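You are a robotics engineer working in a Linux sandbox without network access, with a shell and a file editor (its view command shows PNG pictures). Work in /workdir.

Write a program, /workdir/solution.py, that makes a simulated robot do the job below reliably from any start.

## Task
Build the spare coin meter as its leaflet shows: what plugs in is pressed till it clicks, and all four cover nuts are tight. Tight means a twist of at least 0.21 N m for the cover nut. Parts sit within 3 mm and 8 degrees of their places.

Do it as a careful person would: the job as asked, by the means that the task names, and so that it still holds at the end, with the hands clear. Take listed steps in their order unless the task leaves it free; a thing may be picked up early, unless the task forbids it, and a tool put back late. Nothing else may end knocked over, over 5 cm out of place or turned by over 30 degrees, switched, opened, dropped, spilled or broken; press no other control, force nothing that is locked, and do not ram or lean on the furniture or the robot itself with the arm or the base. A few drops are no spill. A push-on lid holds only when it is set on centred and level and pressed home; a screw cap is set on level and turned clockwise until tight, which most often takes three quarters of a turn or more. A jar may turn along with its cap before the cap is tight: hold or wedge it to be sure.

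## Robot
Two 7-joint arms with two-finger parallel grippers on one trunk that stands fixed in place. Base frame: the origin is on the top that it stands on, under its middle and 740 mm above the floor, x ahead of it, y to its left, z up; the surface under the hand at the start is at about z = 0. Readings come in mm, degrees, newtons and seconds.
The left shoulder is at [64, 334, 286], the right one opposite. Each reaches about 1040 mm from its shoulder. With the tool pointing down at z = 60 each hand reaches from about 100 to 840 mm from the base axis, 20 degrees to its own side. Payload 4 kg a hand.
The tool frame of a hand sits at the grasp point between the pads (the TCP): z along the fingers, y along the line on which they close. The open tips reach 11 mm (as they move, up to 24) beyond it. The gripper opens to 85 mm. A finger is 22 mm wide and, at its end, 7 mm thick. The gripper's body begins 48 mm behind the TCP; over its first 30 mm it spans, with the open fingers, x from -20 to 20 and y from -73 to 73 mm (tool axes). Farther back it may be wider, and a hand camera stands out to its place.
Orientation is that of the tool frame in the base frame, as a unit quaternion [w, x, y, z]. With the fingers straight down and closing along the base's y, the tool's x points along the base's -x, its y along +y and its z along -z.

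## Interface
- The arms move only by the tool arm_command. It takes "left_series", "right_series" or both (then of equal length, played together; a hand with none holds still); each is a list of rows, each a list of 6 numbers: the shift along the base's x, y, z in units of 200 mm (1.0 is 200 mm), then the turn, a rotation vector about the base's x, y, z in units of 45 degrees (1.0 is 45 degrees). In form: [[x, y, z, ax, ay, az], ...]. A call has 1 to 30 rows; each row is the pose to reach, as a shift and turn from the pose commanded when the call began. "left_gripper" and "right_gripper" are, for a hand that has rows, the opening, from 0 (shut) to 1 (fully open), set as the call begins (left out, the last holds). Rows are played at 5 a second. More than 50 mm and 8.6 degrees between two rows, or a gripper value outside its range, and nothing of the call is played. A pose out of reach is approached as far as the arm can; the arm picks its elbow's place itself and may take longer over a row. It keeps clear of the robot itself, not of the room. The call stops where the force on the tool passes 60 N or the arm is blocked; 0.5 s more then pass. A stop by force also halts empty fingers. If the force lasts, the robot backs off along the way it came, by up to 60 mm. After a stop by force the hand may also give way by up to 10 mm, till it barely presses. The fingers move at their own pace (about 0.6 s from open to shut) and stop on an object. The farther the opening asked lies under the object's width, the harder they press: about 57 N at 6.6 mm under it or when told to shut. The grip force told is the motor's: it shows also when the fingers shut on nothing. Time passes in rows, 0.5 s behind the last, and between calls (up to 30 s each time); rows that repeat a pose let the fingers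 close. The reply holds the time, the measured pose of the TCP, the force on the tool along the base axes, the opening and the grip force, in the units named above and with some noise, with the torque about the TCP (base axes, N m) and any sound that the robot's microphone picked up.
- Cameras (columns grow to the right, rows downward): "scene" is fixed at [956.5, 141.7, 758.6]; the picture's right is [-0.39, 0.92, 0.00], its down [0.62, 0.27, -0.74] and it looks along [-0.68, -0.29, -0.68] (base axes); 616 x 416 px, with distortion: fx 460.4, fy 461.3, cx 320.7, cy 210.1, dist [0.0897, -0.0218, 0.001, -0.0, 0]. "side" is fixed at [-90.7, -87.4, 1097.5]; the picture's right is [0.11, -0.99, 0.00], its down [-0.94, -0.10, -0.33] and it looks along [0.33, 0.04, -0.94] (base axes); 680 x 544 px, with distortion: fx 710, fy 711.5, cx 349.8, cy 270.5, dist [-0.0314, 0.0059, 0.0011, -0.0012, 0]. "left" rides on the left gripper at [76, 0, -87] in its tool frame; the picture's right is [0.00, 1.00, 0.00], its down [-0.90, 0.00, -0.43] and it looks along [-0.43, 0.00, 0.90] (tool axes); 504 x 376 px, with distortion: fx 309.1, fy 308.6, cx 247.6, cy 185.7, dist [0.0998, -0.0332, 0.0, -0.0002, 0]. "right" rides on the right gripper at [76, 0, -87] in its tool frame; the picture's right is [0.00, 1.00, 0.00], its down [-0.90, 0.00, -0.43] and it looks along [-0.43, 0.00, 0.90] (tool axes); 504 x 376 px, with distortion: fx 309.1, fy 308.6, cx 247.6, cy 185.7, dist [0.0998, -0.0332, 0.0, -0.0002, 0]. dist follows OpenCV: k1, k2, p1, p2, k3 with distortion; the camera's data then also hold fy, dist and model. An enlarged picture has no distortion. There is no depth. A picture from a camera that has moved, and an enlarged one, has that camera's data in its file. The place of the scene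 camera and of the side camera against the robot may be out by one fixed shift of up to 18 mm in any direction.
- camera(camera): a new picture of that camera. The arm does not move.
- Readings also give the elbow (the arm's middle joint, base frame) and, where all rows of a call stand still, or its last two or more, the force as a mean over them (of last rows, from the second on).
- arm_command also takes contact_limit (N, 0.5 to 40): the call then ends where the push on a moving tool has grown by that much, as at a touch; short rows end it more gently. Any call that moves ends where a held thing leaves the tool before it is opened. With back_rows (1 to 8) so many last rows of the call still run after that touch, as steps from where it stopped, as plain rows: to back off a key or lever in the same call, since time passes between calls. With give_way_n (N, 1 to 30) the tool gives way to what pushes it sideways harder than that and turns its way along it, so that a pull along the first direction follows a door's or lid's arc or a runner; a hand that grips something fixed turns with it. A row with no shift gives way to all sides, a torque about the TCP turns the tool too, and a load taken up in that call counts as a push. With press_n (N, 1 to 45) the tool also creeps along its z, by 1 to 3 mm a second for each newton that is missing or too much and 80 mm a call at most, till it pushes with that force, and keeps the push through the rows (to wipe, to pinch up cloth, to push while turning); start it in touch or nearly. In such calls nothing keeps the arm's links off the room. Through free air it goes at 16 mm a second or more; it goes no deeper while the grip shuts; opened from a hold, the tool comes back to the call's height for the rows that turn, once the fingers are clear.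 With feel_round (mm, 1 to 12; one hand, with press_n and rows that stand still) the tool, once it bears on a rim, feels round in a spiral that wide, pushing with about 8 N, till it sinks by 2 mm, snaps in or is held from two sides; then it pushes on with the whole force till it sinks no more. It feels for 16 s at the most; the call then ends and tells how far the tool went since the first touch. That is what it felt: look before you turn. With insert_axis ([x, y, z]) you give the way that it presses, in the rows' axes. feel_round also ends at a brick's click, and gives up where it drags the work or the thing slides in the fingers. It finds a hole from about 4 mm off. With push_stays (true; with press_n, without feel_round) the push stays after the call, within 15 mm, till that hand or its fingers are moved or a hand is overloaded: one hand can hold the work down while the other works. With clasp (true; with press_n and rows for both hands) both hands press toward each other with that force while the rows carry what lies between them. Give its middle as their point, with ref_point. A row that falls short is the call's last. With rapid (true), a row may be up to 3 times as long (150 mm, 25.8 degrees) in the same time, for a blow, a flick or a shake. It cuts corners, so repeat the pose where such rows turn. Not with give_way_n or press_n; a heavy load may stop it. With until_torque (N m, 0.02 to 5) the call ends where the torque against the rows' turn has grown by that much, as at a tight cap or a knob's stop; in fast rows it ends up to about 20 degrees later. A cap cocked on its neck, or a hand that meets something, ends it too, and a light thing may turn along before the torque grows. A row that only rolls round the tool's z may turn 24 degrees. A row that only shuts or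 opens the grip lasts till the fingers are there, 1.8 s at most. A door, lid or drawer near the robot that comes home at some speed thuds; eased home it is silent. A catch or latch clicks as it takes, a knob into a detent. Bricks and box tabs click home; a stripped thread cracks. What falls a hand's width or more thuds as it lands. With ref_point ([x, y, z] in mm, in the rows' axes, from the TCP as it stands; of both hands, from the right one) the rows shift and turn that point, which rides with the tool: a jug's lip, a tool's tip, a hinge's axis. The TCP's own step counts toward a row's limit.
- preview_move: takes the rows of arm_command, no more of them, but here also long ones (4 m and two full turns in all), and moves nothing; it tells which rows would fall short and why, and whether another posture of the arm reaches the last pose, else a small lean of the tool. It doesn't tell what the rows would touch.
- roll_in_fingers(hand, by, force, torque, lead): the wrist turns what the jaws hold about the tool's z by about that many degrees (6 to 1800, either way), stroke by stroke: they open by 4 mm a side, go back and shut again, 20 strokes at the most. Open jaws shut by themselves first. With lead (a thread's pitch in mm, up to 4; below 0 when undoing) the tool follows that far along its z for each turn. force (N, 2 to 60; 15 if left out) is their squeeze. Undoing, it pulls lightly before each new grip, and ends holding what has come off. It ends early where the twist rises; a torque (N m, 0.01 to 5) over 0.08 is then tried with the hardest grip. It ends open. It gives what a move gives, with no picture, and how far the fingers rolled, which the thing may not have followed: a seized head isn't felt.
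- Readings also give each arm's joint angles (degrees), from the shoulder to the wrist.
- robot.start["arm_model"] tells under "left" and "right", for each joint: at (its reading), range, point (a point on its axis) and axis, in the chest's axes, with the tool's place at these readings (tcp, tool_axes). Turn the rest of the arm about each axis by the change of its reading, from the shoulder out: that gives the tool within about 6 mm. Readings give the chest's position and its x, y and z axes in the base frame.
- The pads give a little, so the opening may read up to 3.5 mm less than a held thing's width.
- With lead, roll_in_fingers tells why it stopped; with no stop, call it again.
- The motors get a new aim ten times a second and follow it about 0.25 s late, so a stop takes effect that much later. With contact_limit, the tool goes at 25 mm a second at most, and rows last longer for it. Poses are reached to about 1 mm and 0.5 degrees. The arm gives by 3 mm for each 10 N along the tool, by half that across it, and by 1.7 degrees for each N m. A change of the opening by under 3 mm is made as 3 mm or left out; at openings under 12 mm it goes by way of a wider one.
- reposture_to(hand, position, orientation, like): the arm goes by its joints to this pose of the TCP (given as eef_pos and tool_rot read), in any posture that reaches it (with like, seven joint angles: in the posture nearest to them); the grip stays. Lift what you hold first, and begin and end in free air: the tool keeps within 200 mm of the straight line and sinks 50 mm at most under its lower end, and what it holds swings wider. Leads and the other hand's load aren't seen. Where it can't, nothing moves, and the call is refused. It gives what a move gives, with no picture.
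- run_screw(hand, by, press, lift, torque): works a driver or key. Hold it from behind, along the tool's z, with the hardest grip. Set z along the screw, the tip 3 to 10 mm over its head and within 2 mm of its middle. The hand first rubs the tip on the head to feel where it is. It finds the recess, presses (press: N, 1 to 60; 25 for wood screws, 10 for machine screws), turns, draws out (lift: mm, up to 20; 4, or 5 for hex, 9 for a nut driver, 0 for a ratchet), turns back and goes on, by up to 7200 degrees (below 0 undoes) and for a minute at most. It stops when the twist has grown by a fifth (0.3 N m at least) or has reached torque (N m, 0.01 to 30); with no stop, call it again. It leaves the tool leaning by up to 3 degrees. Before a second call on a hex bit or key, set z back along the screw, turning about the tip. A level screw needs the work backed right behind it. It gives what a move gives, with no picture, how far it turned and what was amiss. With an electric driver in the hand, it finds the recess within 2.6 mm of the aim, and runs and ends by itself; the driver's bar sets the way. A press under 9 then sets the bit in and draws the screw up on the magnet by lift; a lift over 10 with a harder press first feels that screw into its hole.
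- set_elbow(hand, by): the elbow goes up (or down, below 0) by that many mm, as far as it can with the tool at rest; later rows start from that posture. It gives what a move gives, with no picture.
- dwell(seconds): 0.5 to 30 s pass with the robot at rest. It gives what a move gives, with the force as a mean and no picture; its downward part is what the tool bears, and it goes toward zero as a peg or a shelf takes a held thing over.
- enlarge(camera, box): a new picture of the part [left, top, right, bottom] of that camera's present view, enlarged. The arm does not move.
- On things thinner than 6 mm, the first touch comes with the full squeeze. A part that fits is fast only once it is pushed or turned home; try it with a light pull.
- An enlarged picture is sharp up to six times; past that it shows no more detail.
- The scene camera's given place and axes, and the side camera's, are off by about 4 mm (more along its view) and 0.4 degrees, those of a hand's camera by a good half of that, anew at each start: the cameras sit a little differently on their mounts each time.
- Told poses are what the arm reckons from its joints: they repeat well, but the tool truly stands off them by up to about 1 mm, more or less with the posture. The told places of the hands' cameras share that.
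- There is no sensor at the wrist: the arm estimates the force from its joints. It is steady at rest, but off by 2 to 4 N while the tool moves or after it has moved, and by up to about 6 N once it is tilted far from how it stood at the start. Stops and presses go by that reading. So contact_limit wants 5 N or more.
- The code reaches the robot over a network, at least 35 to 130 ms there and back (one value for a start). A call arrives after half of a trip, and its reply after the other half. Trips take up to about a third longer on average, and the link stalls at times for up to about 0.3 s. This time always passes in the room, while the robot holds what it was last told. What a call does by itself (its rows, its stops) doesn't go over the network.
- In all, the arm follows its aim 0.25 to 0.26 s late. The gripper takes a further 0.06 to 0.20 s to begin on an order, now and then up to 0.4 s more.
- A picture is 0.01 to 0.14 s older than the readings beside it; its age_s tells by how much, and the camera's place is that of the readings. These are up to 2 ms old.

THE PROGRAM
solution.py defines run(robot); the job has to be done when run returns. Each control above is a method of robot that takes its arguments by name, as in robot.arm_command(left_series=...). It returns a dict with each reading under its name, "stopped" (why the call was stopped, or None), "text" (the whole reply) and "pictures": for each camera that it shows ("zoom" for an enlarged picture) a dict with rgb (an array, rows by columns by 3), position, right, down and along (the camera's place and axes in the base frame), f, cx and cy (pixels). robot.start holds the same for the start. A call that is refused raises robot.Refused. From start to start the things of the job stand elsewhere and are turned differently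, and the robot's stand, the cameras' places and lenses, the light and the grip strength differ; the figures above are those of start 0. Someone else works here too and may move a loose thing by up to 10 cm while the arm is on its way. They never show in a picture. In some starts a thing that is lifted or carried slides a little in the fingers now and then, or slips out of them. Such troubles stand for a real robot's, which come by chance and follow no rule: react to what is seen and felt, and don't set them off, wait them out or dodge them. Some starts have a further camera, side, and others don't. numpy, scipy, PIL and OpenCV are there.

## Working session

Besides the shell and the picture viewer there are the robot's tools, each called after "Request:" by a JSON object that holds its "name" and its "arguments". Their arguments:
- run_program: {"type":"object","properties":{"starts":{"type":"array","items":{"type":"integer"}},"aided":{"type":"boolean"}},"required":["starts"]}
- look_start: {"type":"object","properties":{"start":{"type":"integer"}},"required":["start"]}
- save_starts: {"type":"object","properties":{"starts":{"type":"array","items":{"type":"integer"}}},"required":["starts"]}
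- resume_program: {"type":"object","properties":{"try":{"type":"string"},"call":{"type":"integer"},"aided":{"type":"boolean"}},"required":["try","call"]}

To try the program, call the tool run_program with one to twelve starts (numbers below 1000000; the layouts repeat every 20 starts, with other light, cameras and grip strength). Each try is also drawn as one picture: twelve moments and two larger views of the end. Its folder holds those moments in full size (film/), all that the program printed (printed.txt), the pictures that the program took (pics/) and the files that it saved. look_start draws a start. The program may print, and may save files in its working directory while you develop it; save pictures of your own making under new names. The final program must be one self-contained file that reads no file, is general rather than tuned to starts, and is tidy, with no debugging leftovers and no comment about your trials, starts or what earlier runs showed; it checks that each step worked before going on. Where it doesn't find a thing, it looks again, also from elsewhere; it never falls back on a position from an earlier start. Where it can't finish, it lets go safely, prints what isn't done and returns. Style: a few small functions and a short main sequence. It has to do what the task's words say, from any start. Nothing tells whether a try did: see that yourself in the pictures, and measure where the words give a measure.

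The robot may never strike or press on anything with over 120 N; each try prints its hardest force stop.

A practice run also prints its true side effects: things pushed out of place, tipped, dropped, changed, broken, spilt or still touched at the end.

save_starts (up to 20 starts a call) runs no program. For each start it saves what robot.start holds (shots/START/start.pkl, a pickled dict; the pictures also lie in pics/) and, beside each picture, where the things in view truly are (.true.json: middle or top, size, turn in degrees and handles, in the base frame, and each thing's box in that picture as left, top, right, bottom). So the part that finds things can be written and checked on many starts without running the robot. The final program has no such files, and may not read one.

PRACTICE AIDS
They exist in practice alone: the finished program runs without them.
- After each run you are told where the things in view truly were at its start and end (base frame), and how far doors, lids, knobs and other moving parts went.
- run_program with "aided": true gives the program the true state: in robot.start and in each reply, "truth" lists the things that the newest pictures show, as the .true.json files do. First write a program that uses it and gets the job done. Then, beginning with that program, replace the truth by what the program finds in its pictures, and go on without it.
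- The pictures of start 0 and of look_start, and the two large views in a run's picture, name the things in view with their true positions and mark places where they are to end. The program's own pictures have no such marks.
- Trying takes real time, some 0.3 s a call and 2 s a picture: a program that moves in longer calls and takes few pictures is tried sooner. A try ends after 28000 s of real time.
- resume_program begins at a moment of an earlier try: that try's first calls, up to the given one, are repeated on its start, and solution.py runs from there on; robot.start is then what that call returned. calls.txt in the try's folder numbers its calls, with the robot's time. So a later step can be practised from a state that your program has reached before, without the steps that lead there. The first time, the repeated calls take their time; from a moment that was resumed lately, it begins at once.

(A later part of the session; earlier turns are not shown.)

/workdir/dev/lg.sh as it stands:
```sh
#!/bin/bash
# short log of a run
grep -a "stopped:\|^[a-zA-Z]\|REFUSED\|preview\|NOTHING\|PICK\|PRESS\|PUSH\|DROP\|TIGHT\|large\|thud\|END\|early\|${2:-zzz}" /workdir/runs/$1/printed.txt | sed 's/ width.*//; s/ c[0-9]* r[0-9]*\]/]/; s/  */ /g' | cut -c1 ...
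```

```bash
cd /workdir; for s in 105 106 108; do echo == $s; dev/lg.sh 033_start$s | grep -v "large\|roll " | cut -c1-120; done
```

```text
== 105
[ 298] identify NOTHING ['chute', 'mouthpiece'] [ 199.5 -292.5 16. ] #16 share 0.29 n 539 v3
[ 336] identify NOTHING ['mouthpiece'] [ 441. -289.5 16. ] #18 share 0.18 n 553 v3
[ 402] PICK board right [ 447.8 -176.9 47.9] direct True lean 1 cost 4.0
[ 440] PRESS board feel 0 proud 1.8 [-0.2 0.4 1.8] [-0. -1. -0.3] 
[ 444] PICK timer right [501.5 -55.3 32.3] direct False lean 1 cost 25.8
[ 520] PICK timer left [457.7 151.8 26.6] direct False lean 40 cost 15.4
[ 594] PICK timer right [ 284.5 -161.5 44.7] direct True lean 0 cost 3.0
[ 627] PRESS timer feel 0 proud -0.7 [-0.6 -0.4 -0.7] [0.3 0.9 0.1] heard: snap
[ 631] PICK relay right [450.6 -65. 27.8] direct False lean 9 cost 24.3
[ 671] PICK relay right [ 306.6 -239.8 39. ] direct False lean 40 cost 16.6
[ 746] PICK relay left [451.7 133. 33.4] direct True lean 0 cost 3.2
[ 779] PRESS relay feel 0 proud 0.2 [0.2 1.5 0.2] [ 1.5 -0.5 0.4] heard: snap
[ 806] PICK display right [ 280.2 -333.6 32.9] direct False lean 22 cost 28.5
[ 852] PICK display right [ 276.8 -410.7 23.4] direct False lean 51 cost 19.2
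[ 901] PICK display right [464.1 -46.5 32.1] direct True lean 0 cost 6.3
[ 938] PRESS display feel 0 proud -1.5 [ 0.3 -0.6 -1.5] [ 0.8 -0.6 0.2] heard: snap
[ 941] PICK fuse right [ 432.7 -278.6 37.5] direct False lean 31 cost 18.4
[ 982] PICK fuse right [464.9 14.7 33.2] direct True lean 0 cost 5.8
[ 1016] PRESS fuse feel 0 proud -3.5 [-0.2 -0.2 -3.5] [-0.5 -1.1 -1.7] heard: snap
[ 1061] PICK sensor left [ 231.5 -121.4 37.9] direct False lean 26 cost 17.3
[ 1146] PICK sensor left [ 282.4 -250.7 43.1] direct True lean 1 cost 3.6
[ 1180] PRESS sensor feel 0 proud 4.6 [0.3 0. 4.6] [ 0.7 -0.3 -0.1] 
[ 1196] PUSH_HOME sensor True
[ 1219] PICK chute right [ 494.1 -300.2 44.9] direct True lean 0 cost 3.4
[ 1254] PRESS chute feel 0 proud 0.7 [0.4 0.7 0.7] [-0.2 0.1 -0.1] 
[ 1270] PICK token box right [ 362.5 -157.4 53. ] direct True lean 1 cost 2.9
[ 1300] PRESS token box feel 0 proud -2.1 [-0.1 -0.7 -2.1] [ 0.3 -1.6 -0.1] 
[ 1352] PICK cover left [406.8 310.8 49.9] direct True lean 0 cost 3.1
[ 1382] PRESS cover feel 0 proud 0.8 [0.6 0. 0.8] [-0.2 0.1 0.2] 
[ 1424] PICK nut right [197.5 232.6 31.9] direct False lean 14 cost 14.7
[ 1470] PICK nut right [ 328.7 -150.6 34.2] direct True lean 0 cost 3.1
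[ 1498] PRESS nut feel 0 proud 6.7 [-0.9 0.4 6.7] [-1.2 1.4 0.2] 
[ 1676] TIGHTEN True
[ 1694] PICK nut right [258.2 292.6 36.6] direct True lean 1 cost 4.0
[ 1709] arm_ r [242.8 138.4 131.3] F [1.9, 0.0, 0.4] w 0.0 21.3 ['heard: thud', 'stopped in row 5 (right hand): the held
nut: the nut slipped out of the fingers
[ 1793] preview right hand would fall short: row 11, 12, 13 (row 11: the arm would meet the other arm; short by 5.0 mm a
[ 1799] preview right hand would fall short: row 9, 10, 11 (row 9: the arm would meet the other arm; short by 20.0 mm an
[ 1804] PICK nut right [203.4 213.3 33.1] direct False lean 6 cost 28.8
[ 1876] PICK nut left [293.8 317.3 35.9] direct False lean 50 cost 15.1
[ 1951] PICK nut right [ 331.5 -149.2 34.6] direct True lean 0 cost 2.8
[ 1984] PRESS nut feel 0 proud 6.8 [0. 0.5 6.8] [ 0.8 1.3 -0. ] 
[ 2162] TIGHTEN True
[ 2180] PICK nut right [245.1 366.8 33.9] direct True lean 1 cost 6.1
[ 2209] PRESS nut feel 0 proud 6.3 [0.2 0.4 6.3] [ 0.1 -0.1 0.1] 
[ 2392] TIGHTEN True
[ 2417] PICK nut left [177.9 388.1 27.7] direct False lean 30 cost 14.4
[ 2509] PICK nut right [255.6 227.6 33.9] direct True lean 0 cost 4.0
[ 2544] PRESS nut feel 0 proud 7.4 [ 0. -0. 7.4] [-0.6 -0.3 1.1] 
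[ 2720] TIGHTEN True
[ 2771] PICK mouthpiece left [ 192.4 -295. 31. ] direct False lean 2 cost 16.5
[ 2822] PICK mouthpiece left [451.3 154. 28.3] direct True lean 0 cost 3.1
[ 2855] PRESS mouthpiece feel 0 proud 2.6 [ 0.3 -0.7 2.6] [-2.9 -1.7 0.7] 
[ 2872] PUSH_HOME mouthpiece True
[ 2882] PICK cap left [ 223. -201.1 35.2] direct True lean 2 cost 3.8
[ 2913] PRESS cap feel 0 proud -3.3 [-0.1 0.3 -3.3] [ 0.1 -0.6 -0.1] heard: snap
[ 2922] END
== 106
[ 331] PICK board right [448.2 -77.3 48.6] direct True lean 0 cost 3.8
[ 360] PRESS board feel 0 proud 1.5 [0.5 0. 1.5] [-0.8 -0.2 0.3] 
[ 364] PICK timer right [200.2 -2.4 33.6] direct False lean 7 cost 26.7
[ 406] PICK timer right [ 252.1 -184.1 33.1] direct False lean 50 cost 15.6
[ 453] PICK timer right [434. -75.5 44.7] direct True lean 0 cost 3.5
[ 484] PRESS timer feel 0 proud -0.7 [-0.2 0.3 -0.7] [ 0.8 -0.2 0.5] heard: snap
[ 487] PICK relay right [297.6 2. 43.2] direct False lean 29 cost 17.6
[ 531] PICK relay right [180.8 14.6 35.3] direct True lean 0 cost 3.7
[ 563] PRESS relay feel 0 proud -1.2 [-0.3 -0.4 -1.2] [ 0.2 0.3 -0. ] heard: snap
[ 612] PICK display left [ 299.6 -159.7 34.1] direct False lean 29 cost 19.8
[ 683] PICK display right [ 298.4 -192.7 41. ] direct True lean 0 cost 6.9
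[ 716] PRESS display feel 0 proud -1.8 [-0.6 0.1 -1.8] [0.6 0. 0.6] heard: snap
[ 720] PICK fuse right [394.9 26.9 26.3] direct False lean 0 cost 29.9
[ 764] PICK fuse right [ 270.4 -137. 37.5] direct False lean 41 cost 21.8
[ 813] PICK fuse right [241.4 -30.5 42.3] direct True lean 1 cost 8.4
[ 845] PRESS fuse feel 0 proud -3.2 [-0.7 0.6 -3.2] [1.2 1.7 2.4] heard: snap
[ 849] PICK sensor right [ 392.7 -171.8 42. ] direct False lean 1 cost 25.9
[ 890] PICK sensor right [ 254.9 -104.6 36.9] direct False lean 29 cost 15.7
[ 938] PICK sensor right [166.5 43.4 35.1] direct True lean 1 cost 3.3
[ 973] PRESS sensor feel 0 proud -1.5 [-0.2 -0.4 -1.5] [ 0.1 -0.6 0.6] heard: snap
[ 977] PICK chute right [ 461.7 -211.6 45.4] direct True lean 0 cost 3.7
[ 1008] PRESS chute feel 0 proud -0.3 [-0.2 -0.2 -0.3] [ 0.2 -0.9 0.4] 
[ 1022] PICK token box right [362.8 -57.4 54. ] direct True lean 0 cost 3.3
[ 1052] PRESS token box feel 0 proud -1.0 [-0.2 -0.8 -1. ] [0.1 0.5 0.1] 
[ 1105] PICK cover left [404.5 418.8 50.4] direct True lean 0 cost 3.3
[ 1128] PRESS cover feel 0 proud 0.3 [ 0.1 -0.3 0.3] [-0.3 0.1 -0.1] 
[ 1175] PICK nut right [199.6 319.5 35.5] direct False lean 4 cost 16.2
[ 1229] PICK nut left [246.5 390.9 36.9] direct False lean 20 cost 13.5
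[ 1298] PICK nut right [240. -29.8 34.4] direct True lean 1 cost 3.5
[ 1329] PRESS nut feel 0 proud 6.1 [-0.5 0.6 6.1] [-0.5 0.2 0.3] 
[ 1513] TIGHTEN True
[ 1527] PICK nut right [ 272.4 -119.1 34.8] direct True lean 1 cost 3.8
[ 1555] PRESS nut feel 0 proud 5.4 [-0.4 0.5 5.4] [-0.6 0.5 -0.1] 
[ 1738] TIGHTEN True
[ 1763] PICK nut left [234.3 455.6 36.6] direct False lean 20 cost 12.7
[ 1784] preview left hand would fall short: row 4, 5, 6, 7, 8 (row 4: joint 1 at its end (1 is at the shoulder); short b
[ 1808] PICK nut left [ 83.2 437.9 26.3] direct False lean 39 cost 14.7
[ 1868] PICK nut right [180. -14.9 25.2] direct True lean 1 cost 3.2
[ 1899] PRESS nut feel 0 proud 5.0 [ 0. -0.2 5. ] [ 0.1 -0.8 0.2] 
[ 2083] TIGHTEN True
[ 2117] PICK nut left [271.2 569.5 26.2] direct True lean 0 cost 3.1
[ 2155] PRESS nut feel 0 proud 6.4 [-0. 0.7 6.4] [ 0.5 0.5 -0.4] 
[ 2331] TIGHTEN True
[ 2348] PICK mouthpiece left [ 238.1 -239.1 38.2] direct True lean 0 cost 3.4
[ 2381] PRESS mouthpiece feel 0 proud 0.4 [ 0.1 -0.7 0.4] [0.2 0.2 0.1] heard: snap
[ 2397] PICK cap left [ 163.8 -106.6 25.1] direct True lean 0 cost 3.5
[ 2427] PRESS cap feel 0 proud -2.0 [ 0.4 0.3 -2. ] [-0.2 -0.1 -0.1] heard: snap
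[ 2436] END
== 108
[ 336] PICK board right [446.4 -77.5 49.2] direct True lean 0 cost 3.7
[ 364] PRESS board feel 0 proud -0.1 [-0. 0.2 -0.1] [0.1 0.9 0.8] 
[ 368] PICK timer right [296.5 -94.8 45.2] direct True lean 3 cost 3.3
[ 398] PRESS timer feel 0 proud -1.0 [-1. -0.2 -1. ] [-0.4 -0.3 0.6] heard: snap
[ 401] PICK relay right [293.1 -16.2 43.1] direct False lean 30 cost 17.1
[ 444] PICK relay right [421.5 -75.9 44.5] direct True lean 1 cost 3.8
relay: the relay slipped out of the fingers
[ 528] identify NOTHING ['relay'] [438. -39. 16.] #34 share 0.41 n 454 v3
[ 543] PICK relay right [420.2 -76. 44.6] direct True lean 1 cost 3.8
[ 574] PRESS relay feel 0 proud -0.2 [ 0.3 -0.1 -0.2] [-0.4 -0.1 -0.6] heard: snap
[ 578] PICK display right [ 292.9 -217.1 34.5] direct False lean 51 cost 19.6
[ 620] PICK display right [419. -75. 40.9] direct True lean 0 cost 6.5
[ 653] PRESS display feel 0 proud -1.1 [-0.3 0.2 -1.1] [0.1 0.1 0.8] heard: snap
[ 656] PICK fuse right [ 403.9 -182.3 35.3] direct False lean 49 cost 21.5
[ 694] PICK fuse right [419. -77.5 42.5] direct True lean 1 cost 8.5
[ 724] PRESS fuse feel 0 proud -5.0 [ 0.1 0.4 -5. ] [ 0.9 -0.1 -0.2] heard: snap
[ 727] PICK sensor right [ 356. -209.5 39.7] direct False lean 29 cost 17.5
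[ 809] PICK sensor right [ 324.4 -163.6 39.1] direct False lean 50 cost 21.3
[ 863] PICK sensor right [180.7 -46. 35.7] direct True lean 0 cost 3.0
[ 899] PRESS sensor feel 0 proud -0.5 [-0.1 0.1 -0.5] [ 0.1 0.2 -0. ] heard: snap
[ 903] PICK chute right [ 460.6 -211.6 45.8] direct True lean 0 cost 3.6
[ 934] PRESS chute feel 0 proud -0.5 [-0.4 0.3 -0.5] [ 0.1 -0.1 0.2] 
[ 949] PICK token box right [361.4 -58.3 53.7] direct True lean 0 cost 3.2
[ 979] PRESS token box feel 0 proud -1.0 [ 0.2 0.3 -1. ] [-0.5 0.6 -0.2] 
[ 1029] PICK cover left [407.1 409.8 52.6] direct True lean 0 cost 3.2
[ 1052] PRESS cover feel 0 proud 0.5 [0.2 0.3 0.5] [0.2 0.2 0.1] 
[ 1056] PICK nut left [488.7 271.4 28.9] direct False lean 10 cost 13.5
[ 1115] PICK nut right [269.1 -74.2 34.9] direct True lean 0 cost 3.4
nut: the nut slipped out of the fingers
[ 1201] PICK nut right [252.1 -41.9 39.5] direct False lean 40 cost 17.0
[ 1248] PICK nut right [214.4 335.9 35.4] direct True lean 1 cost 4.5
[ 1274] PRESS nut feel 0 proud 6.0 [-0.5 0.3 6. ] [ 0.3 -0.1 -0.2] 
[ 1457] TIGHTEN True
[ 1472] PICK nut right [ 448.6 -207.7 34.8] direct True lean 0 cost 3.6
[ 1501] PRESS nut feel 0 proud 4.7 [-0.6 -0.1 4.7] [-0.6 -0.8 0.1] 
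[ 1686] TIGHTEN True
[ 1710] PICK nut left [ 94.5 448.7 28.9] direct False lean 30 cost 14.0
[ 1744] PICK nut left [161. 509.8 27.7] direct False lean 20 cost 13.1
[ 1782] PICK nut left [270.3 555. 26.1] direct True lean 1 cost 2.9
[ 1813] PRESS nut feel 0 proud 4.7 [-0.2 -0.6 4.7] [-0.4 0. 0.1] 
[ 1988] TIGHTEN True
[ 2009] PICK nut left [390.7 585.3 26.3] direct True lean 0 cost 3.2
[ 2036] PRESS nut feel 0 proud 4.9 [-0. 0.2 4.9] [ 0.1 -0.1 0. ] 
[ 2212] TIGHTEN True
[ 2242] PICK mouthpiece right [ 200.2 -238.9 24.8] direct False lean 28 cost 14.7
[ 2290] PICK mouthpiece right [ 292.3 -137.1 33.9] direct True lean 42 cost 5.4
[ 2326] PRESS mouthpiece feel 0 proud 4.4 [1.5 0.6 4.4] [ 1.1 0.1 -0.4] 
[ 2341] PRESS mouthpiece feel 3 proud 4.4 [0.9 0.9 4.4] [ 0.6 -0.7 1.1] 
mouthpiece: the mouthpiece did not go home
[ 2365] PICK mouthpiece right [269.1 -75.3 37.6] direct True lean 0 cost 3.5
[ 2398] PRESS mouthpiece feel 0 proud 0.1 [-0.2 1. 0.1] [ 0.5 -0. -0. ] 
[ 2411] PUSH_HOME mouthpiece True
[ 2448] PICK cap left [ 170.9 -131.2 26.7] direct True lean 2 cost 3.5
[ 2487] PRESS cap feel 0 proud -2.9 [ 0.4 -0.1 -2.9] [ 0.4 1.4 -0.1] heard: snap
[ 2496] END
```

View /workdir/runs/033_start106/film.png

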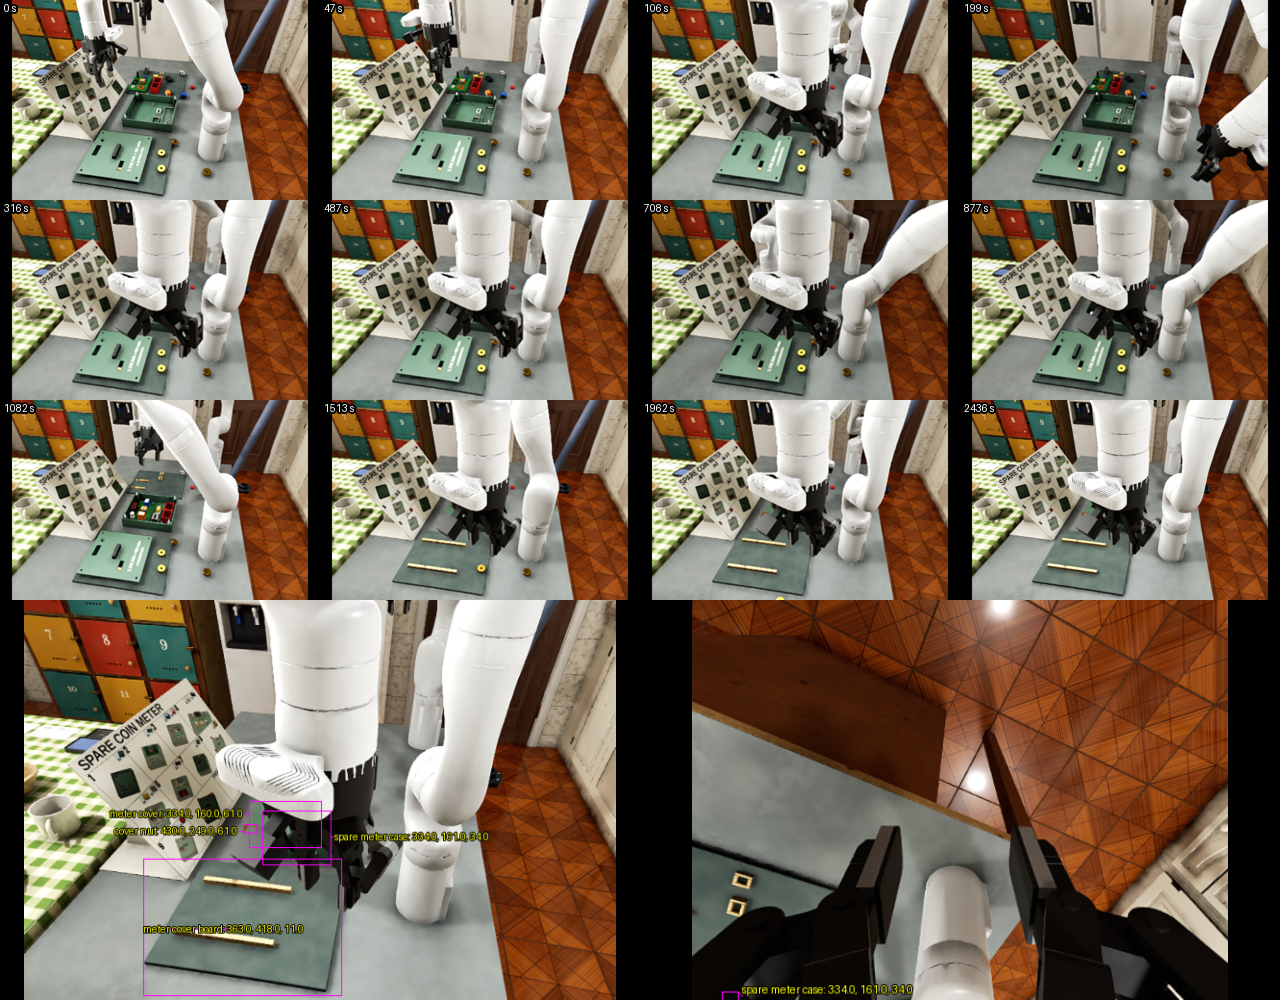

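```bash
cd /workdir && dev/lg.sh 033_start109 | grep -v "large\|roll " | cut -c1-140; grep -a "roll .*stopped" runs/033_start106/printed.txt | cut -c1-260; cat /tmp/p10a.txt /tmp/p10b.txt | grep '!!'; cat /tmp/p10a.txt /tmp/p10b.txt | wc -l
```

```text
[ 220] identify NOTHING ['nut', 'nut'] [ 364.5 -418.5 16. ] #13 share 0.24 n 335 v3
[ 235] identify NOTHING ['nut', 'nut'] [ 447. -276. 46.6] #14 share 0.38 n 236 v3
[ 272] identify NOTHING ['nut'] [ 390. -291. 16.] #16 share 0.21 n 391 v3
[ 287] identify NOTHING ['nut'] [ 433.5 -231. 30.1] #17 share 0.39 n 307 v3
[ 300] identify NOTHING ['nut'] [ 390. -273. 16.] #18 share 0.24 n 427 v3
[ 394] PICK board right [ 448.2 -278.3 48.2] direct True lean 0 cost 4.6
[ 426] PRESS board feel 0 proud 0.4 [-0.3 -0. 0.4] [-0.4 0.9 0.6] 
[ 475] PICK timer left [ 296.2 -294.5 44.1] direct True lean 1 cost 3.7
[ 507] PRESS timer feel 0 proud -1.1 [ 0. -0.2 -1.1] [-0.7 0.1 0.5] heard: snap
[ 534] PICK relay right [ 271.9 -225.4 40.3] direct False lean 29 cost 15.9
relay: the relay does not lie as it should
relay: the relay is not where it was
[ 643] identify NOTHING ['nut'] [ 487.5 -313.5 16. ] #41 share 0.26 n 248 v3
[ 656] identify NOTHING ['nut'] [ 487.5 -235.5 20.8] #42 share 0.23 n 327 v3
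[ 667] identify NOTHING ['nut'] [ 487.5 -313.5 16. ] #43 share 0.20 n 149 v3
[ 679] identify NOTHING ['nut'] [ 487.5 -235.5 20.8] #44 share 0.25 n 331 v3
[ 691] identify NOTHING ['nut'] [ 469.5 -312. 16. ] #45 share 0.26 n 215 v3
[ 691] PICK relay right [ 298.1 -282.2 43. ] direct False lean 30 cost 19.1
[ 768] PICK relay left [240.4 119.2 44.6] direct True lean 1 cost 3.3
[ 801] PRESS relay feel 0 proud -0.9 [ 0.3 -0.3 -0.9] [-0.4 -0.7 -0.2] heard: snap
[ 826] PICK display right [ 297.9 -390.3 40.9] direct True lean 1 cost 7.6
[ 860] PRESS display feel 0 proud -1.4 [-0.3 -0.7 -1.4] [ 0.4 1.1 -0.2] heard: snap
[ 863] PICK fuse right [ 201.2 -194.4 29.8] direct False lean 20 cost 33.8
[ 936] PICK fuse left [ 264.5 -216.1 36.7] direct False lean 41 cost 20.4
[ 980] PICK fuse left [241.3 105.2 42.6] direct True lean 0 cost 8.0
[ 1010] PRESS fuse feel 0 proud -5.1 [ 0.8 0.2 -5.1] [ 0.7 -1.1 0.7] heard: snap
sensor: there is no way to take hold of the sensor
sensor: there is no way to take hold of the sensor
sensor: there is no way to take hold of the sensor
[ 1119] PICK sensor right [ 363.3 -366.2 32.1] direct False lean 2 cost 28.6
sensor: the sensor does not lie as it should
[ 1145] PICK sensor right [ 370.3 -356.7 46.2] direct False lean 24 cost 16.9
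sensor: the sensor does not lie as it should
[ 1327] identify NOTHING ['sensor', 'nut', 'nut'] [ 363. -361.5 16. ] #81 share 0.31 n 225 v3
[ 1342] preview left hand would fall short: row 7, 8, 9, 10, 11, 12, 13 (row 7: the arm would meet the robot's body; short by 5.0 mm and 4.0
[ 1402] identify NOTHING ['nut'] [ 495. -396. 16.] #84 share 0.19 n 453 v3
[ 1415] identify NOTHING ['nut'] [ 309. -114. 52.1] #85 share 0.48 n 138 v3
[ 1432] identify NOTHING ['nut'] [ 363. -417. 16.] #86 share 0.28 n 301 v3
[ 1444] identify NOTHING ['nut'] [ 451.5 -310.5 16. ] #87 share 0.23 n 383 v3
sensor: there is no way to take hold of the sensor
[ 1526] PICK sensor right [ 362.2 -364.3 41.5] ROUGH direct False lean 0 cost 6.9
sensor: the sensor does not lie as it should
[ 1547] PICK sensor right [ 361.2 -366.9 40.4] ROUGH direct False lean 0 cost 7.0
sensor: the fingers did not close on the sensor
[ 1586] PICK sensor right [ 361.1 -367. 40.1] ROUGH direct False lean 0 cost 6.6
sensor: the fingers did not close on the sensor
[ 1624] PICK sensor right [ 360.8 -365.7 41.4] ROUGH direct False lean 0 cost 7.0
sensor: the fingers did not close on the sensor
[ 1802] identify NOTHING ['sensor', 'nut', 'nut'] [241.5 184.5 16. ] #105 share 0.41 n 533 v3
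[ 1822] identify NOTHING ['sensor', 'nut', 'nut'] [ 363. -361.5 16. ] #106 share 0.39 n 248 v3
[ 1854] identify NOTHING ['nut', 'nut'] [ 327. -115.5 28.3] #108 share 0.29 n 109 v3
[ 1869] identify NOTHING ['nut', 'nut'] [333. -97.5 28.3] #109 share 0.31 n 184 v3
[ 1885] identify NOTHING ['nut', 'nut'] [ 427.5 -313.5 16. ] #110 share 0.33 n 296 v3
sensor: there is no way to take hold of the sensor
sensor: there is no way to take hold of the sensor
sensor: there is no way to take hold of the sensor
sensor: there is no way to take hold of the sensor
sensor: there is no way to take hold of the sensor
sensor: there is no way to take hold of the sensor
sensor: there is no way to take hold of the sensor
sensor: there is no way to take hold of the sensor
sensor: there is no way to take hold of the sensor
sensor: there is no way to take hold of the sensor
[ 2488] identify NOTHING ['sensor', 'nut', 'nut', 'nut'] [201. 313.5 16. ] #137 share 0.40 n 492 v3
[ 2525] identify NOTHING ['sensor', 'nut', 'nut'] [ 349.5 -373.5 16. ] #139 share 0.52 n 73 v3
[ 2594] identify NOTHING ['sensor'] [ 367.5 -379.5 20.9] #142 share 0.45 n 102 v3
sensor: there is no way to take hold of the sensor
sensor: the sensor is not where it was
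[ 2735] identify NOTHING ['sensor'] [ 346.5 -354. 16. ] #147 share 0.48 n 67 v3
[ 2748] identify NOTHING ['sensor'] [ 363. -343.5 16. ] #148 share 0.49 n 137 v3
[ 2761] identify NOTHING ['sensor'] [ 349.5 -373.5 16. ] #149 share 0.40 n 59 v3
[ 2773] identify NOTHING ['sensor'] [ 363. -361.5 16. ] #150 share 0.47 n 153 v3
[ 2804] PICK sensor right [ 500.2 -420.1 36.8] direct False lean 29 cost 16.2
[ 2853] PICK sensor right [ 494.5 -480.9 35.2] direct True lean 1 cost 3.3
[ 2891] PRESS sensor feel 0 proud -0.2 [-0.2 0.3 -0.2] [ 0.1 0.2 -0. ] heard: snap
[ 2894] PICK chute right [ 437.6 -413.4 45.1] direct True lean 0 cost 3.2
[ 2927] PRESS chute feel 0 proud 0.7 [ 0.1 -0.3 0.7] [-0.4 -0.6 0.9] 
[ 2941] PICK token box right [ 362.9 -258.3 53.6] direct True lean 1 cost 2.8
[ 2969] PRESS token box feel 0 proud -1.3 [-0.3 -0.1 -1.3] [-0.4 -0.8 0.2] 
[ 3018] PICK cover left [405.6 209.3 51.9] direct True lean 0 cost 3.5
[ 3047] PRESS cover feel 0 proud 1.2 [-0.8 0.8 1.2] [-0.5 -0.3 0. ] 
[ 3050] PICK nut left [184.2 125.7 26. ] direct False lean 39 cost 29.5
[ 3120] PICK nut right [ 292.7 -289.4 35.9] direct False lean 50 cost 15.8
[ 3171] PICK nut right [244. 180. 35.] direct True lean 1 cost 3.5
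[ 3199] PRESS nut feel 0 proud 6.4 [0.2 0.3 6.4] [-0.4 -0.4 0.5] 
[ 3374] TIGHTEN True
[ 3396] PICK nut left [116.2 178.6 29.3] direct False lean 29 cost 13.9
[ 3440] PICK nut left [240.1 104.2 35.4] direct True lean 1 cost 3.2
[ 3465] PRESS nut feel 0 proud 5.1 [-0.3 -0.2 5.1] [-0.3 0.2 -0.2] 
[ 3641] TIGHTEN True
[ 3692] PICK nut right [206.7 315.7 36.1] direct False lean 9 cost 15.7
[ 3766] PICK nut left [234.8 97.4 35. ] direct True lean 0 cost 3.0
[ 3796] PRESS nut feel 0 proud 5.2 [0.5 0.2 5.2] [ 0.1 1.1 -0.2] 
[ 3973] TIGHTEN True
[ 4010] PICK nut right [ 480.4 -478.2 26.4] direct True lean 0 cost 3.2
[ 4050] PRESS nut feel 0 proud 6.6 [-0. 0.1 6.6] [0.1 0.1 0.2] 
[ 4225] TIGHTEN True
[ 4228] PICK mouthpiece right [ 197.7 -432. 26.7] direct False lean 28 cost 15.4
[ 4271] PICK mouthpiece right [ 273.7 -391.4 33.1] direct True lean 42 cost 4.8
[ 4307] PRESS mouthpiece feel 0 proud 2.0 [0.8 0.3 2. ] [ 0.1 -0.2 0.1] 
[ 4322] PUSH_HOME mouthpiece True
[ 4362] PICK cap left [ 167.1 -289.6 28. ] direct True lean 2 cost 5.2
[ 4362] preview left hand would fall short: row 25, 26 (row 25: the arm would meet the other arm; short by 122.0 mm and 0.0 degrees; no clea
[ 4378] preview left hand would fall short: row 20, 21 (row 20: the arm would meet the other arm; short by 122.0 mm and 0.0 degrees; no clea
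cap: the left arm cannot get there
[ 4426] PICK cap left [ 167. -290.2 27.5] direct True lean 1 cost 5.2
[ 4464] PRESS cap feel 0 proud -6.2 [ 0.4 0.1 -6.2] [ 2.1 1.9 -0.2] heard: snap
[ 4474] END
[  1513 c936 r1991]     roll r {'by': 1800} [236.8 248.8  80.5] F [-0.7, -1.8, 1.7] w 39.4 0.1 ['fingers rolled: 553.0', 'strokes: 6', 'stopped: the twist at the wrist rose to the torque asked for']
[  1738 c977 r2409]     roll r {'by': 1800} [430.5 249.2  78.7] F [-1.4, -1.6, -0.1] w 39.4 0.1 ['fingers rolled: 373.0', 'strokes: 5', 'stopped: the twist at the wrist rose to the torque asked for']
[  2083 c1084 r3002]     roll r {'by': 1800} [237.7  74.5  78.8] F [-0.1, -0.9, 3.9] w 40.5 0.0 ['fingers rolled: 540.0', 'strokes: 6', 'stopped: the twist at the wrist rose to the torque asked for']
[  2331 c1140 r3505]     roll l {'by': 1800} [432.   75.4  79.1] F [0.0, -0.1, 0.8] w 40.5 0.0 ['fingers rolled: 501.0', 'strokes: 5', 'stopped: the twist at the wrist rose to the torque asked for']
6 6 fuse  !!NOGRIP 13s
104 4 fuse  !!NOGRIP 10s
319 19 fuse  !!NOGRIP 11s
357 17 sensor  !!NOGRIP 11s
376 16 fuse  !!NOGRIP 7s
48 8 fuse  !!NOGRIP 9s
121 1 fuse  !!NOGRIP 7s
245 5 board  [4 lean20 w11+15 held] !!NOPLACE 8s
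286 6 display  !!NOGRIP 14s
353 13 fuse  !!NOGRIP 7s
359 19 fuse  !!NOGRIP 10s
116
```

```bash
cd /workdir && ls runs/033_start106/ runs/033_start106/film; ls runs/033_start106/pics | tail -5; ls runs/033_start106/pics | wc -l; df -h . | tail -1; grep -a -n "c12[0-9][0-9] " runs/033_start108/printed.txt | sed -n '1,60p' | cut -c1-190
```

```text
runs/033_start106/:
calls.txt
film
film.png
fits.pkl
pics
printed.txt
solution.py
states.pkl

runs/033_start106/film:
00_0s.png
01_47s.png
02_106s.png
03_199s.png
04_316s.png
05_487s.png
06_708s.png
07_877s.png
08_1082s.png
09_1513s.png
10_1962s.png
11_2436s.png
986_zoom.png
987_zoom.json
987_zoom.png
993_zoom.json
993_zoom.png
458
/dev/vda        252G  8.4G   73G  11% /
295:[  2274 c1205 r3485]     arm_ r {'press_n': 8} [ 303.2 -154.5   38.9] F [-0.6, 0.0, -0.4] w 47.9 60.6 []
296:[  2276 c1206 r3488]     arm_ r {'press_n': 8} [ 302.3 -154.7   33.6] F [-0.6, 2.0, 8.3] w 47.9 60.9 []
297:[  2280 c1208 r3491] LET GO opening 63 lean 29 ('mouthpiece', array([ 299.5, -149.7,   18. ]))
298:[  2280 c1208 r3491] ===== mouthpiece 13
299:[  2290 c1220 r3503] examine mouthpiece right [-0.3  0.3  0.3] [-1.1  0.2  0.3]  #116 share 0.56 n 652 v3
300:[  2290 c1220 r3506] PICK mouthpiece right [ 292.3 -137.1   33.9] direct True lean 42 cost 5.4 width 48 opening 63 strain 0.4
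301:[  2303 c1225 r3517] confirm mouthpiece [-0.   0.6 -0. ] [-0.  -0.  -0.1] #117 share 0.77 n 177 v1
302:[  2308 c1227 r3522]     arm_ r  [ 291.9 -136.    33.5] F [1.2, 1.5, 2.3] w 47.9 60.4 []
303:[  2314 c1232 r3530] sight [0.3 0.  0.1] [0. 0. 0.] #118 share 0.53 n 98 v1
304:[  2318 c1237 r3545] sight [ 0.1  0.4 -0.1] [0. 0. 0.] #119 share 0.58 n 196 v2
305:[  2318 c1238 r3546] hold [-0. -0. -0.] [ 0. -0.  0.] [0.47, 0.47]  #120 share 0.47 n 201 v1
306:[  2322 c1242 r3557]     settled [ 0.8 -0.7  0.4] [0.  0.  0.2] [57.5, 47.6, -14.9, 77.9, 13.2, 56.2, -72.7]
307:[  2325 c1243 r3572]     arm_ r {'press_n': 45} [292.4 183.5  76.2] F [0.3, -2.7, 43.8] w 47.9 59.9 []
308:[  2326 c1244 r3580]     arm_ r {'press_n': 5} [292.5 183.6  76.3] F [2.3, 4.6, 8.6] w 47.9 60.1 []
309:[  2326 c1245 r3581] hold [ 0.  -0.  -6.2] [ 0.  0. -0.] [0.14, 0.42]  #121 share 0.42 n 201 v1
310:[  2326 c1245 r3581] PRESS mouthpiece feel 0 proud 4.4 [1.5 0.6 4.4] [ 1.1  0.1 -0.4] 
311:[  2327 c1247 r3585] hold [ 0.  -0.   0.1] [ 0. -0. -0.] [0.44, 0.44]  #122 share 0.44 n 201 v1
312:[  2330 c1251 r3596]     settled [ 0.3  0.6 -0.1] [0.2 0.  0.3] [57.9, 48.0, -14.3, 78.4, 12.9, 55.0, -72.4]
313:[  2341 c1252 r3639]     arm_ r {'press_n': 45, 'feel_round': 3} [291.6 184.2  76.6] F [-0.4, 0.7, 1.7] w 47.9 59.6 ['the right tool went since the first touch: [-0.2, -0.1, -1.5]', 'sto
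314:[  2341 c1253 r3639] hold [0.  0.  0.2] [ 0.  0. -0.] [0.47, 0.46]  #123 share 0.47 n 201 v1
315:[  2341 c1253 r3639] PRESS mouthpiece feel 3 proud 4.4 [0.9 0.9 4.4] [ 0.6 -0.7  1.1] 
316:[  2351 c1259 r3657]     arm_ r {'press_n': 8} [270.1 -74.1  38.9] F [-0.6, 1.3, 1.2] w 47.9 60.4 []
317:[  2353 c1260 r3660]     arm_ r {'press_n': 8} [270.7 -74.4  34.5] F [-1.3, 1.0, 7.8] w 47.9 59.9 []
318:[  2356 c1262 r3664] LET GO opening 63 lean 0 ('mouthpiece', array([270.2, -74.7,  19.2]))
320:[  2356 c1262 r3664] ===== mouthpiece 13
321:[  2365 c1274 r3677] examine mouthpiece right [-0.9 -0.4 -2.6] [ 0.4 -0.2 -0.5]  #124 share 0.63 n 647 v3
322:[  2365 c1274 r3679] PICK mouthpiece right [269.1 -75.3  37.6] direct True lean 0 cost 3.5 width 22 opening 37 strain 0.4
323:[  2378 c1279 r3690] confirm mouthpiece [ 0.   0.3 -0. ] [0. 0. 0.] #125 share 0.85 n 211 v1
324:[  2382 c1281 r3693]     arm_ r  [269.  -74.9  38.2] F [1.9, 0.6, 2.6] w 22.1 61.3 []
325:[  2386 c1286 r3700] sight [ 0.2 -0.7 -0.1] [ 0. -0. -0.] #126 share 0.53 n 109 v1
326:[  2390 c1291 r3713] sight [ 0.  -0.3 -0.1] [ 0. -0. -0.] #127 share 0.53 n 161 v2
327:[  2390 c1292 r3714] hold [0.1 0.  0.3] [-0.   0.1  0. ] [0.69, 0.71]  #128 share 0.69 n 202 v1
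328:[  2394 c1296 r3725]     settled [0.  0.3 0.8] [ 0.4 -0.  -0. ] [46.9, 51.9, -36.4, 77.9, 32.3, 60.4, 3.8]
329:[  2396 c1297 r3735]     arm_ r {'press_n': 45} [290.2 183.4  78.6] F [-1.2, -2.9, 44.2] w 22.1 60.9 []
330:[  2398 c1298 r3740]     arm_ r {'press_n': 5} [290.2 183.4  78.6] F [0.3, 1.9, 7.5] w 22.1 61.1 []
331:[  2398 c1299 r3740] hold [-0.   0.  -0.2] [-0. -0.  0.] [0.54, 0.58]  #129 share 0.54 n 202 v1
332:[  2398 c1299 r3740] PRESS mouthpiece feel 0 proud 0.1 [-0.2  1.   0.1] [ 0.5 -0.  -0. ] 
```

```bash
cd /workdir && grep -a "identify\|large\|examine sensor\|examine relay\|confirm sensor\|confirm relay" runs/033_start109/printed.txt | sed 's/  */ /g' | cut -c1-170 | head -120
```

```text
[ 66 c73 r65] large case [346.1 -52.5 33.4] #3 share 0.33 n 5318 v4
[ 66 c73 r73] large board [ 463.5 -277.4 41.9] #4 share 0.47 n 3987 v4
[ 66 c73 r81] large token box [ 364.6 -257.5 26.1] #5 share 0.51 n 2699 v4
[ 66 c73 r87] large cover [402.8 209. 31. ] #6 share 0.73 n 1781 v4
[ 98 c88 r120] identify timer [ 298.1 -295. 22.7] tilt 0 #7 share 0.74 n 432 v3
[ 114 c100 r133] identify cap [ 168.4 -291.2 5.5] tilt 2 #8 share 0.73 n 168 v3
[ 126 c112 r163] identify relay [ 262.4 -213.6 19.3] tilt 89 #9 share 0.70 n 426 v3
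[ 155 c127 r193] identify nut [204.3 315.4 12.7] tilt 53 #10 share 0.47 n 476 v3
[ 174 c142 r216] identify sensor [ 364.1 -367.4 7.7] tilt 89 #11 share 0.52 n 246 v3
[ 202 c157 r240] identify nut [113.2 190.2 7.5] tilt 1 #12 share 0.48 n 533 v3
[ 220 c172 r262] identify NOTHING ['nut', 'nut'] [ 364.5 -418.5 16. ] #13 share 0.24 n 335 v3
[ 235 c184 r284] identify NOTHING ['nut', 'nut'] [ 447. -276. 46.6] #14 share 0.38 n 236 v3
[ 255 c199 r308] identify nut [242.7 179.4 15.5] tilt 1 #15 share 0.55 n 529 v3
[ 272 c214 r334] identify NOTHING ['nut'] [ 390. -291. 16.] #16 share 0.21 n 391 v3
[ 287 c226 r353] identify NOTHING ['nut'] [ 433.5 -231. 30.1] #17 share 0.39 n 307 v3
[ 300 c238 r373] identify NOTHING ['nut'] [ 390. -273. 16.] #18 share 0.24 n 427 v3
[ 316 c250 r392] identify display [ 297.8 -390.4 22.6] tilt 1 #19 share 0.69 n 581 v3
[ 330 c262 r416] identify chute [ 437.9 -413.8 26.9] tilt 0 #20 share 0.69 n 900 v3
[ 349 c275 r440] identify mouthpiece [ 191.3 -430.2 8.3] tilt 42 #21 share 0.64 n 677 v3
[ 367 c287 r458] identify fuse [ 193.2 -192.5 7. ] tilt 90 #22 share 0.54 n 234 v3
[ 547 c414 r679] confirm relay [ 0.5 4. -0. ] [-0. -0. -0.] #38 share 0.05 n 126 v1
[ 558 c426 r696] examine relay right [0. 0. 0.] [-0. 0. -0.] #39 share 0.03 n 467 v3
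[ 627 c500 r768] identify relay [ 290.7 -267. 19.6] tilt 90 #40 share 0.72 n 449 v3
[ 643 c512 r788] identify NOTHING ['nut'] [ 487.5 -313.5 16. ] #41 share 0.26 n 248 v3
[ 656 c524 r801] identify NOTHING ['nut'] [ 487.5 -235.5 20.8] #42 share 0.23 n 327 v3
[ 667 c536 r815] identify NOTHING ['nut'] [ 487.5 -313.5 16. ] #43 share 0.20 n 149 v3
[ 679 c548 r832] identify NOTHING ['nut'] [ 487.5 -235.5 20.8] #44 share 0.25 n 331 v3
[ 691 c560 r845] identify NOTHING ['nut'] [ 469.5 -312. 16. ] #45 share 0.26 n 215 v3
[ 705 c565 r861] confirm relay [ 0.1 -0.4 0. ] [ 0. -0. 0.] #46 share 0.72 n 126 v1
[ 749 c592 r909] examine relay left [-0.7 0.4 -1.2] [0.6 0.9 0.5] #47 share 0.64 n 451 v3
[ 778 c609 r938] confirm relay [0.7 0.3 0. ] [-0. -0. -0.1] #49 share 0.80 n 126 v1
[ 1046 c794 r1292] examine sensor right [-0.2 -0.2 0.1] [-0.1 -1.8 -0.6] #68 share 0.47 n 214 v3
[ 1069 c807 r1327] examine sensor right [-31. -0.4 -0.4] [ -1.8 179.7 -7.8] #69 share 0.54 n 122 v3
[ 1096 c819 r1365] examine sensor right [31.1 1.8 1.3] [ -3.1 179.2 -4.3] #70 share 0.36 n 246 v3
[ 1134 c836 r1408] confirm sensor [-0.4 -1. -0. ] [ 0. 0. -0.] #72 share 0.31 n 88 v1
[ 1145 c850 r1421] examine sensor right [-15. -16.1 0.1] [-61.4 92.2 -31.8] #73 share 0.36 n 294 v3
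[ 1166 c855 r1447] confirm sensor [4.6 5.7 0. ] [-0. -0. -0.] #74 share 0.20 n 101 v1
[ 1212 c914 r1497] large case [347.4 -51.1 33.4] #75 share 0.48 n 9184 v4
[ 1212 c914 r1513] large token box [ 364.2 -257.8 25.7] #76 share 0.52 n 2701 v4
[ 1212 c914 r1537] large cover [404.5 209.9 30.6] #77 share 0.79 n 1769 v4
[ 1262 c929 r1585] identify cap [ 168.3 -291.5 5.9] tilt 3 #78 share 0.64 n 167 v3
[ 1282 c944 r1608] identify nut [203.7 315.4 10.3] tilt 50 #79 share 0.49 n 486 v3
[ 1304 c956 r1630] identify nut [114. 190.9 5.7] tilt 1 #80 share 0.63 n 537 v3
[ 1327 c971 r1655] identify NOTHING ['sensor', 'nut', 'nut'] [ 363. -361.5 16. ] #81 share 0.31 n 225 v3
[ 1364 c989 r1690] identify nut [242.4 179.7 15.2] tilt 3 #82 share 0.44 n 535 v3
[ 1384 c1004 r1715] identify sensor [ 360.9 -366.2 10.4] tilt 107 #83 share 0.40 n 260 v3
[ 1402 c1016 r1731] identify NOTHING ['nut'] [ 495. -396. 16.] #84 share 0.19 n 453 v3
[ 1415 c1028 r1748] identify NOTHING ['nut'] [ 309. -114. 52.1] #85 share 0.48 n 138 v3
[ 1432 c1040 r1763] identify NOTHING ['nut'] [ 363. -417. 16.] #86 share 0.28 n 301 v3
[ 1444 c1052 r1776] identify NOTHING ['nut'] [ 451.5 -310.5 16. ] #87 share 0.23 n 383 v3
[ 1459 c1064 r1799] identify mouthpiece [ 190.9 -430.4 8.4] tilt 42 #88 share 0.59 n 668 v3
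[ 1476 c1076 r1816] identify chute [ 437.9 -413.6 26.8] tilt 1 #89 share 0.53 n 878 v3
[ 1500 c1088 r1848] examine sensor right [28.1 1.2 -8.5] [ 58.6 1.8 169.7] #90 share 0.38 n 323 v3
[ 1537 c1105 r1892] confirm sensor [-0.4 -3.5 -0. ] [-0. 0. -0.] #92 share 0.28 n 86 v1
[ 1547 c1117 r1904] examine sensor right [-1.6 -2.8 -3.3] [-0.9 5.3 -0. ] #93 share 0.38 n 290 v3
[ 1568 c1122 r1931] confirm sensor [-0.7 0.3 -0. ] [-0. -0. -0.] #94 share 0.35 n 63 v1
[ 1586 c1139 r1951] examine sensor right [-0.2 0.3 -0. ] [ 2. 0.6 -0.3] #95 share 0.42 n 293 v3
[ 1606 c1144 r1977] confirm sensor [1.8 0.6 0. ] [0. 0. 0.] #96 share 0.72 n 55 v1
[ 1624 c1161 r1995] examine sensor right [-0.3 0.8 1. ] [-2.1 -0.4 0.4] #97 share 0.43 n 290 v3
[ 1644 c1166 r2023] confirm sensor [-0.6 -0.5 0. ] [0. 0. 0.] #98 share 0.45 n 64 v1
[ 1697 c1229 r2079] large case [344.8 -51.3 33.4] #99 share 0.36 n 9143 v4
[ 1697 c1229 r2094] large token box [ 364.1 -257.9 26. ] #100 share 0.52 n 2685 v4
[ 1697 c1229 r2117] large cover [402.6 208.8 31.1] #101 share 0.71 n 1783 v4
[ 1746 c1244 r2163] identify cap [ 168.2 -291.3 5.9] tilt 2 #102 share 0.74 n 166 v3
[ 1767 c1259 r2188] identify nut [203.7 314.8 11.7] tilt 52 #103 share 0.46 n 492 v3
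[ 1784 c1271 r2208] identify nut [111.6 191.2 5.6] tilt 1 #104 share 0.46 n 528 v3
[ 1802 c1283 r2228] identify NOTHING ['sensor', 'nut', 'nut'] [241.5 184.5 16. ] #105 share 0.41 n 533 v3
[ 1822 c1298 r2253] identify NOTHING ['sensor', 'nut', 'nut'] [ 363. -361.5 16. ] #106 share 0.39 n 248 v3
[ 1840 c1310 r2273] identify sensor [ 364. -367.3 7.2] tilt 90 #107 share 0.48 n 244 v3
[ 1854 c1322 r2292] identify NOTHING ['nut', 'nut'] [ 327. -115.5 28.3] #108 share 0.29 n 109 v3
[ 1869 c1334 r2311] identify NOTHING ['nut', 'nut'] [333. -97.5 28.3] #109 share 0.31 n 184 v3
[ 1885 c1346 r2327] identify NOTHING ['nut', 'nut'] [ 427.5 -313.5 16. ] #110 share 0.33 n 296 v3
[ 1901 c1358 r2348] identify mouthpiece [ 190.9 -430.2 8.5] tilt 42 #111 share 0.60 n 674 v3
[ 1920 c1370 r2367] identify chute [ 437.7 -413.6 26.2] tilt 0 #112 share 0.65 n 898 v3
[ 1942 c1383 r2397] examine sensor right [0.1 0.1 0.2] [-0.1 -0.7 0.5] #113 share 0.46 n 206 v3
[ 1964 c1395 r2428] examine sensor right [ 0. -0.5 0.1] [-0.4 -0.2 -0.4] #114 share 0.50 n 192 v3
[ 1986 c1408 r2455] examine sensor right [-0.7 -0.3 0.5] [-0.4 -1. -0.9] #115 share 0.38 n 212 v3
[ 2007 c1420 r2484] examine sensor right [-32.1 1.5 -5.1] [ 0.8 164.1 -1.6] #116 share 0.49 n 167 v3
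[ 2069 c1479 r2555] large case [345.6 -52.1 33.5] #117 share 0.31 n 9169 v4
[ 2069 c1479 r2569] large token box [ 364.3 -258. 26. ] #118 share 0.54 n 2669 v4
[ 2069 c1479 r2592] large cover [403.7 207.8 30.6] #119 share 0.64 n 1772 v4
[ 2119 c1494 r2636] identify cap [ 168.3 -291.2 6.1] tilt 2 #120 share 0.68 n 166 v3
[ 2139 c1509 r2658] identify nut [112.5 189.4 5.6] tilt 2 #121 share 0.46 n 530 v3
[ 2160 c1521 r2679] identify nut [202.3 315.5 9. ] tilt 50 #122 share 0.50 n 464 v3
[ 2174 c1533 r2697] identify nut [242.2 178.8 14.4] tilt 1 #123 share 0.52 n 532 v3
[ 2191 c1545 r2719] identify nut [174.1 119.1 5.7] tilt 179 #124 share 0.44 n 478 v3
[ 2215 c1560 r2744] identify sensor [ 363.8 -367.2 7.8] tilt 88 #125 share 0.46 n 248 v3
[ 2228 c1572 r2762] identify chute [ 437.7 -413.8 26.9] tilt 0 #126 share 0.57 n 878 v3
[ 2248 c1584 r2784] identify mouthpiece [ 190.8 -430.3 8.2] tilt 42 #127 share 0.61 n 668 v3
[ 2272 c1597 r2816] examine sensor right [-30.6 -0.7 -1. ] [ 2.4 -4.3 -178.4] #128 share 0.44 n 150 v3
[ 2293 c1609 r2846] examine sensor right [31.6 5.3 3.9] [-13. 3.2 177.9] #129 share 0.42 n 244 v3
[ 2316 c1622 r2878] examine sensor right [ 0.9 -0.9 0.2] [ 0.7 -6.7 -0.1] #130 share 0.43 n 155 v3
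[ 2340 c1634 r2914] examine sensor right [-5. -3.9 -6.7] [178.4 -0.9 -4.5] #131 share 0.44 n 213 v3
[ 2399 c1693 r2985] large case [346.2 -51.1 33.4] #132 share 0.35 n 9184 v4
[ 2399 c1693 r3000] large token box [ 363.9 -258. 26.3] #133 share 0.51 n 2666 v4
[ 2399 c1693 r3023] large cover [404.1 208. 31.2] #134 share 0.68 n 1771 v4
[ 2448 c1708 r3067] identify cap [ 168.3 -291.2 5.8] tilt 2 #135 share 0.74 n 165 v3
[ 2473 c1723 r3093] identify nut [112. 189.4 6.1] tilt 1 #136 share 0.44 n 533 v3
[ 2488 c1735 r3114] identify NOTHING ['sensor', 'nut', 'nut', 'nut'] [201. 313.5 16. ] #137 share 0.40 n 492 v3
[ 2506 c1747 r3134] identify nut [242.6 179.4 15.6] tilt 1 #138 share 0.57 n 534 v3
[ 2525 c1762 r3157] identify NOTHING ['sensor', 'nut', 'nut'] [ 349.5 -373.5 16. ] #139 share 0.52 n 73 v3
[ 2551 c1777 r3186] identify nut [203.7 314.4 12. ] tilt 52 #140 share 0.49 n 486 v3
[ 2569 c1789 r3209] identify nut [174. 120.4 6.2] tilt 178 #141 share 0.56 n 468 v3
[ 2594 c1804 r3232] identify NOTHING ['sensor'] [ 367.5 -379.5 20.9] #142 share 0.45 n 102 v3
[ 2606 c1816 r3247] identify sensor [ 360.8 -367.7 7.2] tilt 86 #143 share 0.53 n 126 v3
[ 2622 c1828 r3268] identify mouthpiece [ 190.9 -430.4 8.4] tilt 42 #144 share 0.71 n 658 v3
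[ 2639 c1840 r3287] identify chute [ 437.7 -413.4 26.7] tilt 0 #145 share 0.64 n 882 v3
[ 2667 c1852 r3326] examine sensor right [0. 0. 0.] [-0. -0. 0.] #146 share 0.30 n 132 v3
[ 2735 c1926 r3395] identify NOTHING ['sensor'] [ 346.5 -354. 16. ] #147 share 0.48 n 67 v3
[ 2748 c1938 r3411] identify NOTHING ['sensor'] [ 363. -343.5 16. ] #148 share 0.49 n 137 v3
[ 2761 c1951 r3427] identify NOTHING ['sensor'] [ 349.5 -373.5 16. ] #149 share 0.40 n 59 v3
[ 2773 c1963 r3444] identify NOTHING ['sensor'] [ 363. -361.5 16. ] #150 share 0.47 n 153 v3
[ 2787 c1975 r3460] identify sensor [ 491.3 -407.7 15.5] tilt 89 #151 share 0.65 n 401 v3
[ 2818 c1992 r3491] confirm sensor [-0.4 0.3 0. ] [ 0. 0. -0.1] #153 share 0.58 n 112 v1
[ 2853 c2014 r3532] examine sensor right [-0.8 -2. -1.4] [-1.3 0.4 -0.9] #154 share 0.67 n 407 v3
[ 2866 c2019 r3545] confirm sensor [-0.2 0. 0. ] [ 0. 0. -0.] #155 share 0.64 n 95 v1
```

```bash
cd /workdir && cat dev/sf.py; python3 dev/sf.py 033_start109 11 13 3 10
```

```text
# sf.py RUN k k k ... : overlays (magenta = result, green = before)
exec(open('/workdir/dev/dv.py').read())
ks=[int(k) for k in sys.argv[2:]]; ims=[]
for r in fits(sys.argv[1],lambda r:r['k'] in ks):
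    for v in r['views'][-3:]:
        im=draw(v,r['shape'],r['pose'],r['others'])
        if 'before' in r: draw(v,r['shape'],r['before'],r['others'],col=(0,255,0),im=im)
        ims.append(label(cv2.resize(im,(504,376)),f"{r['k']} {r['tag']} {r['share']:.2f}"))
cv2.imwrite('/workdir/dev/m.png',grid(ims,min(3,len(ims))))
```

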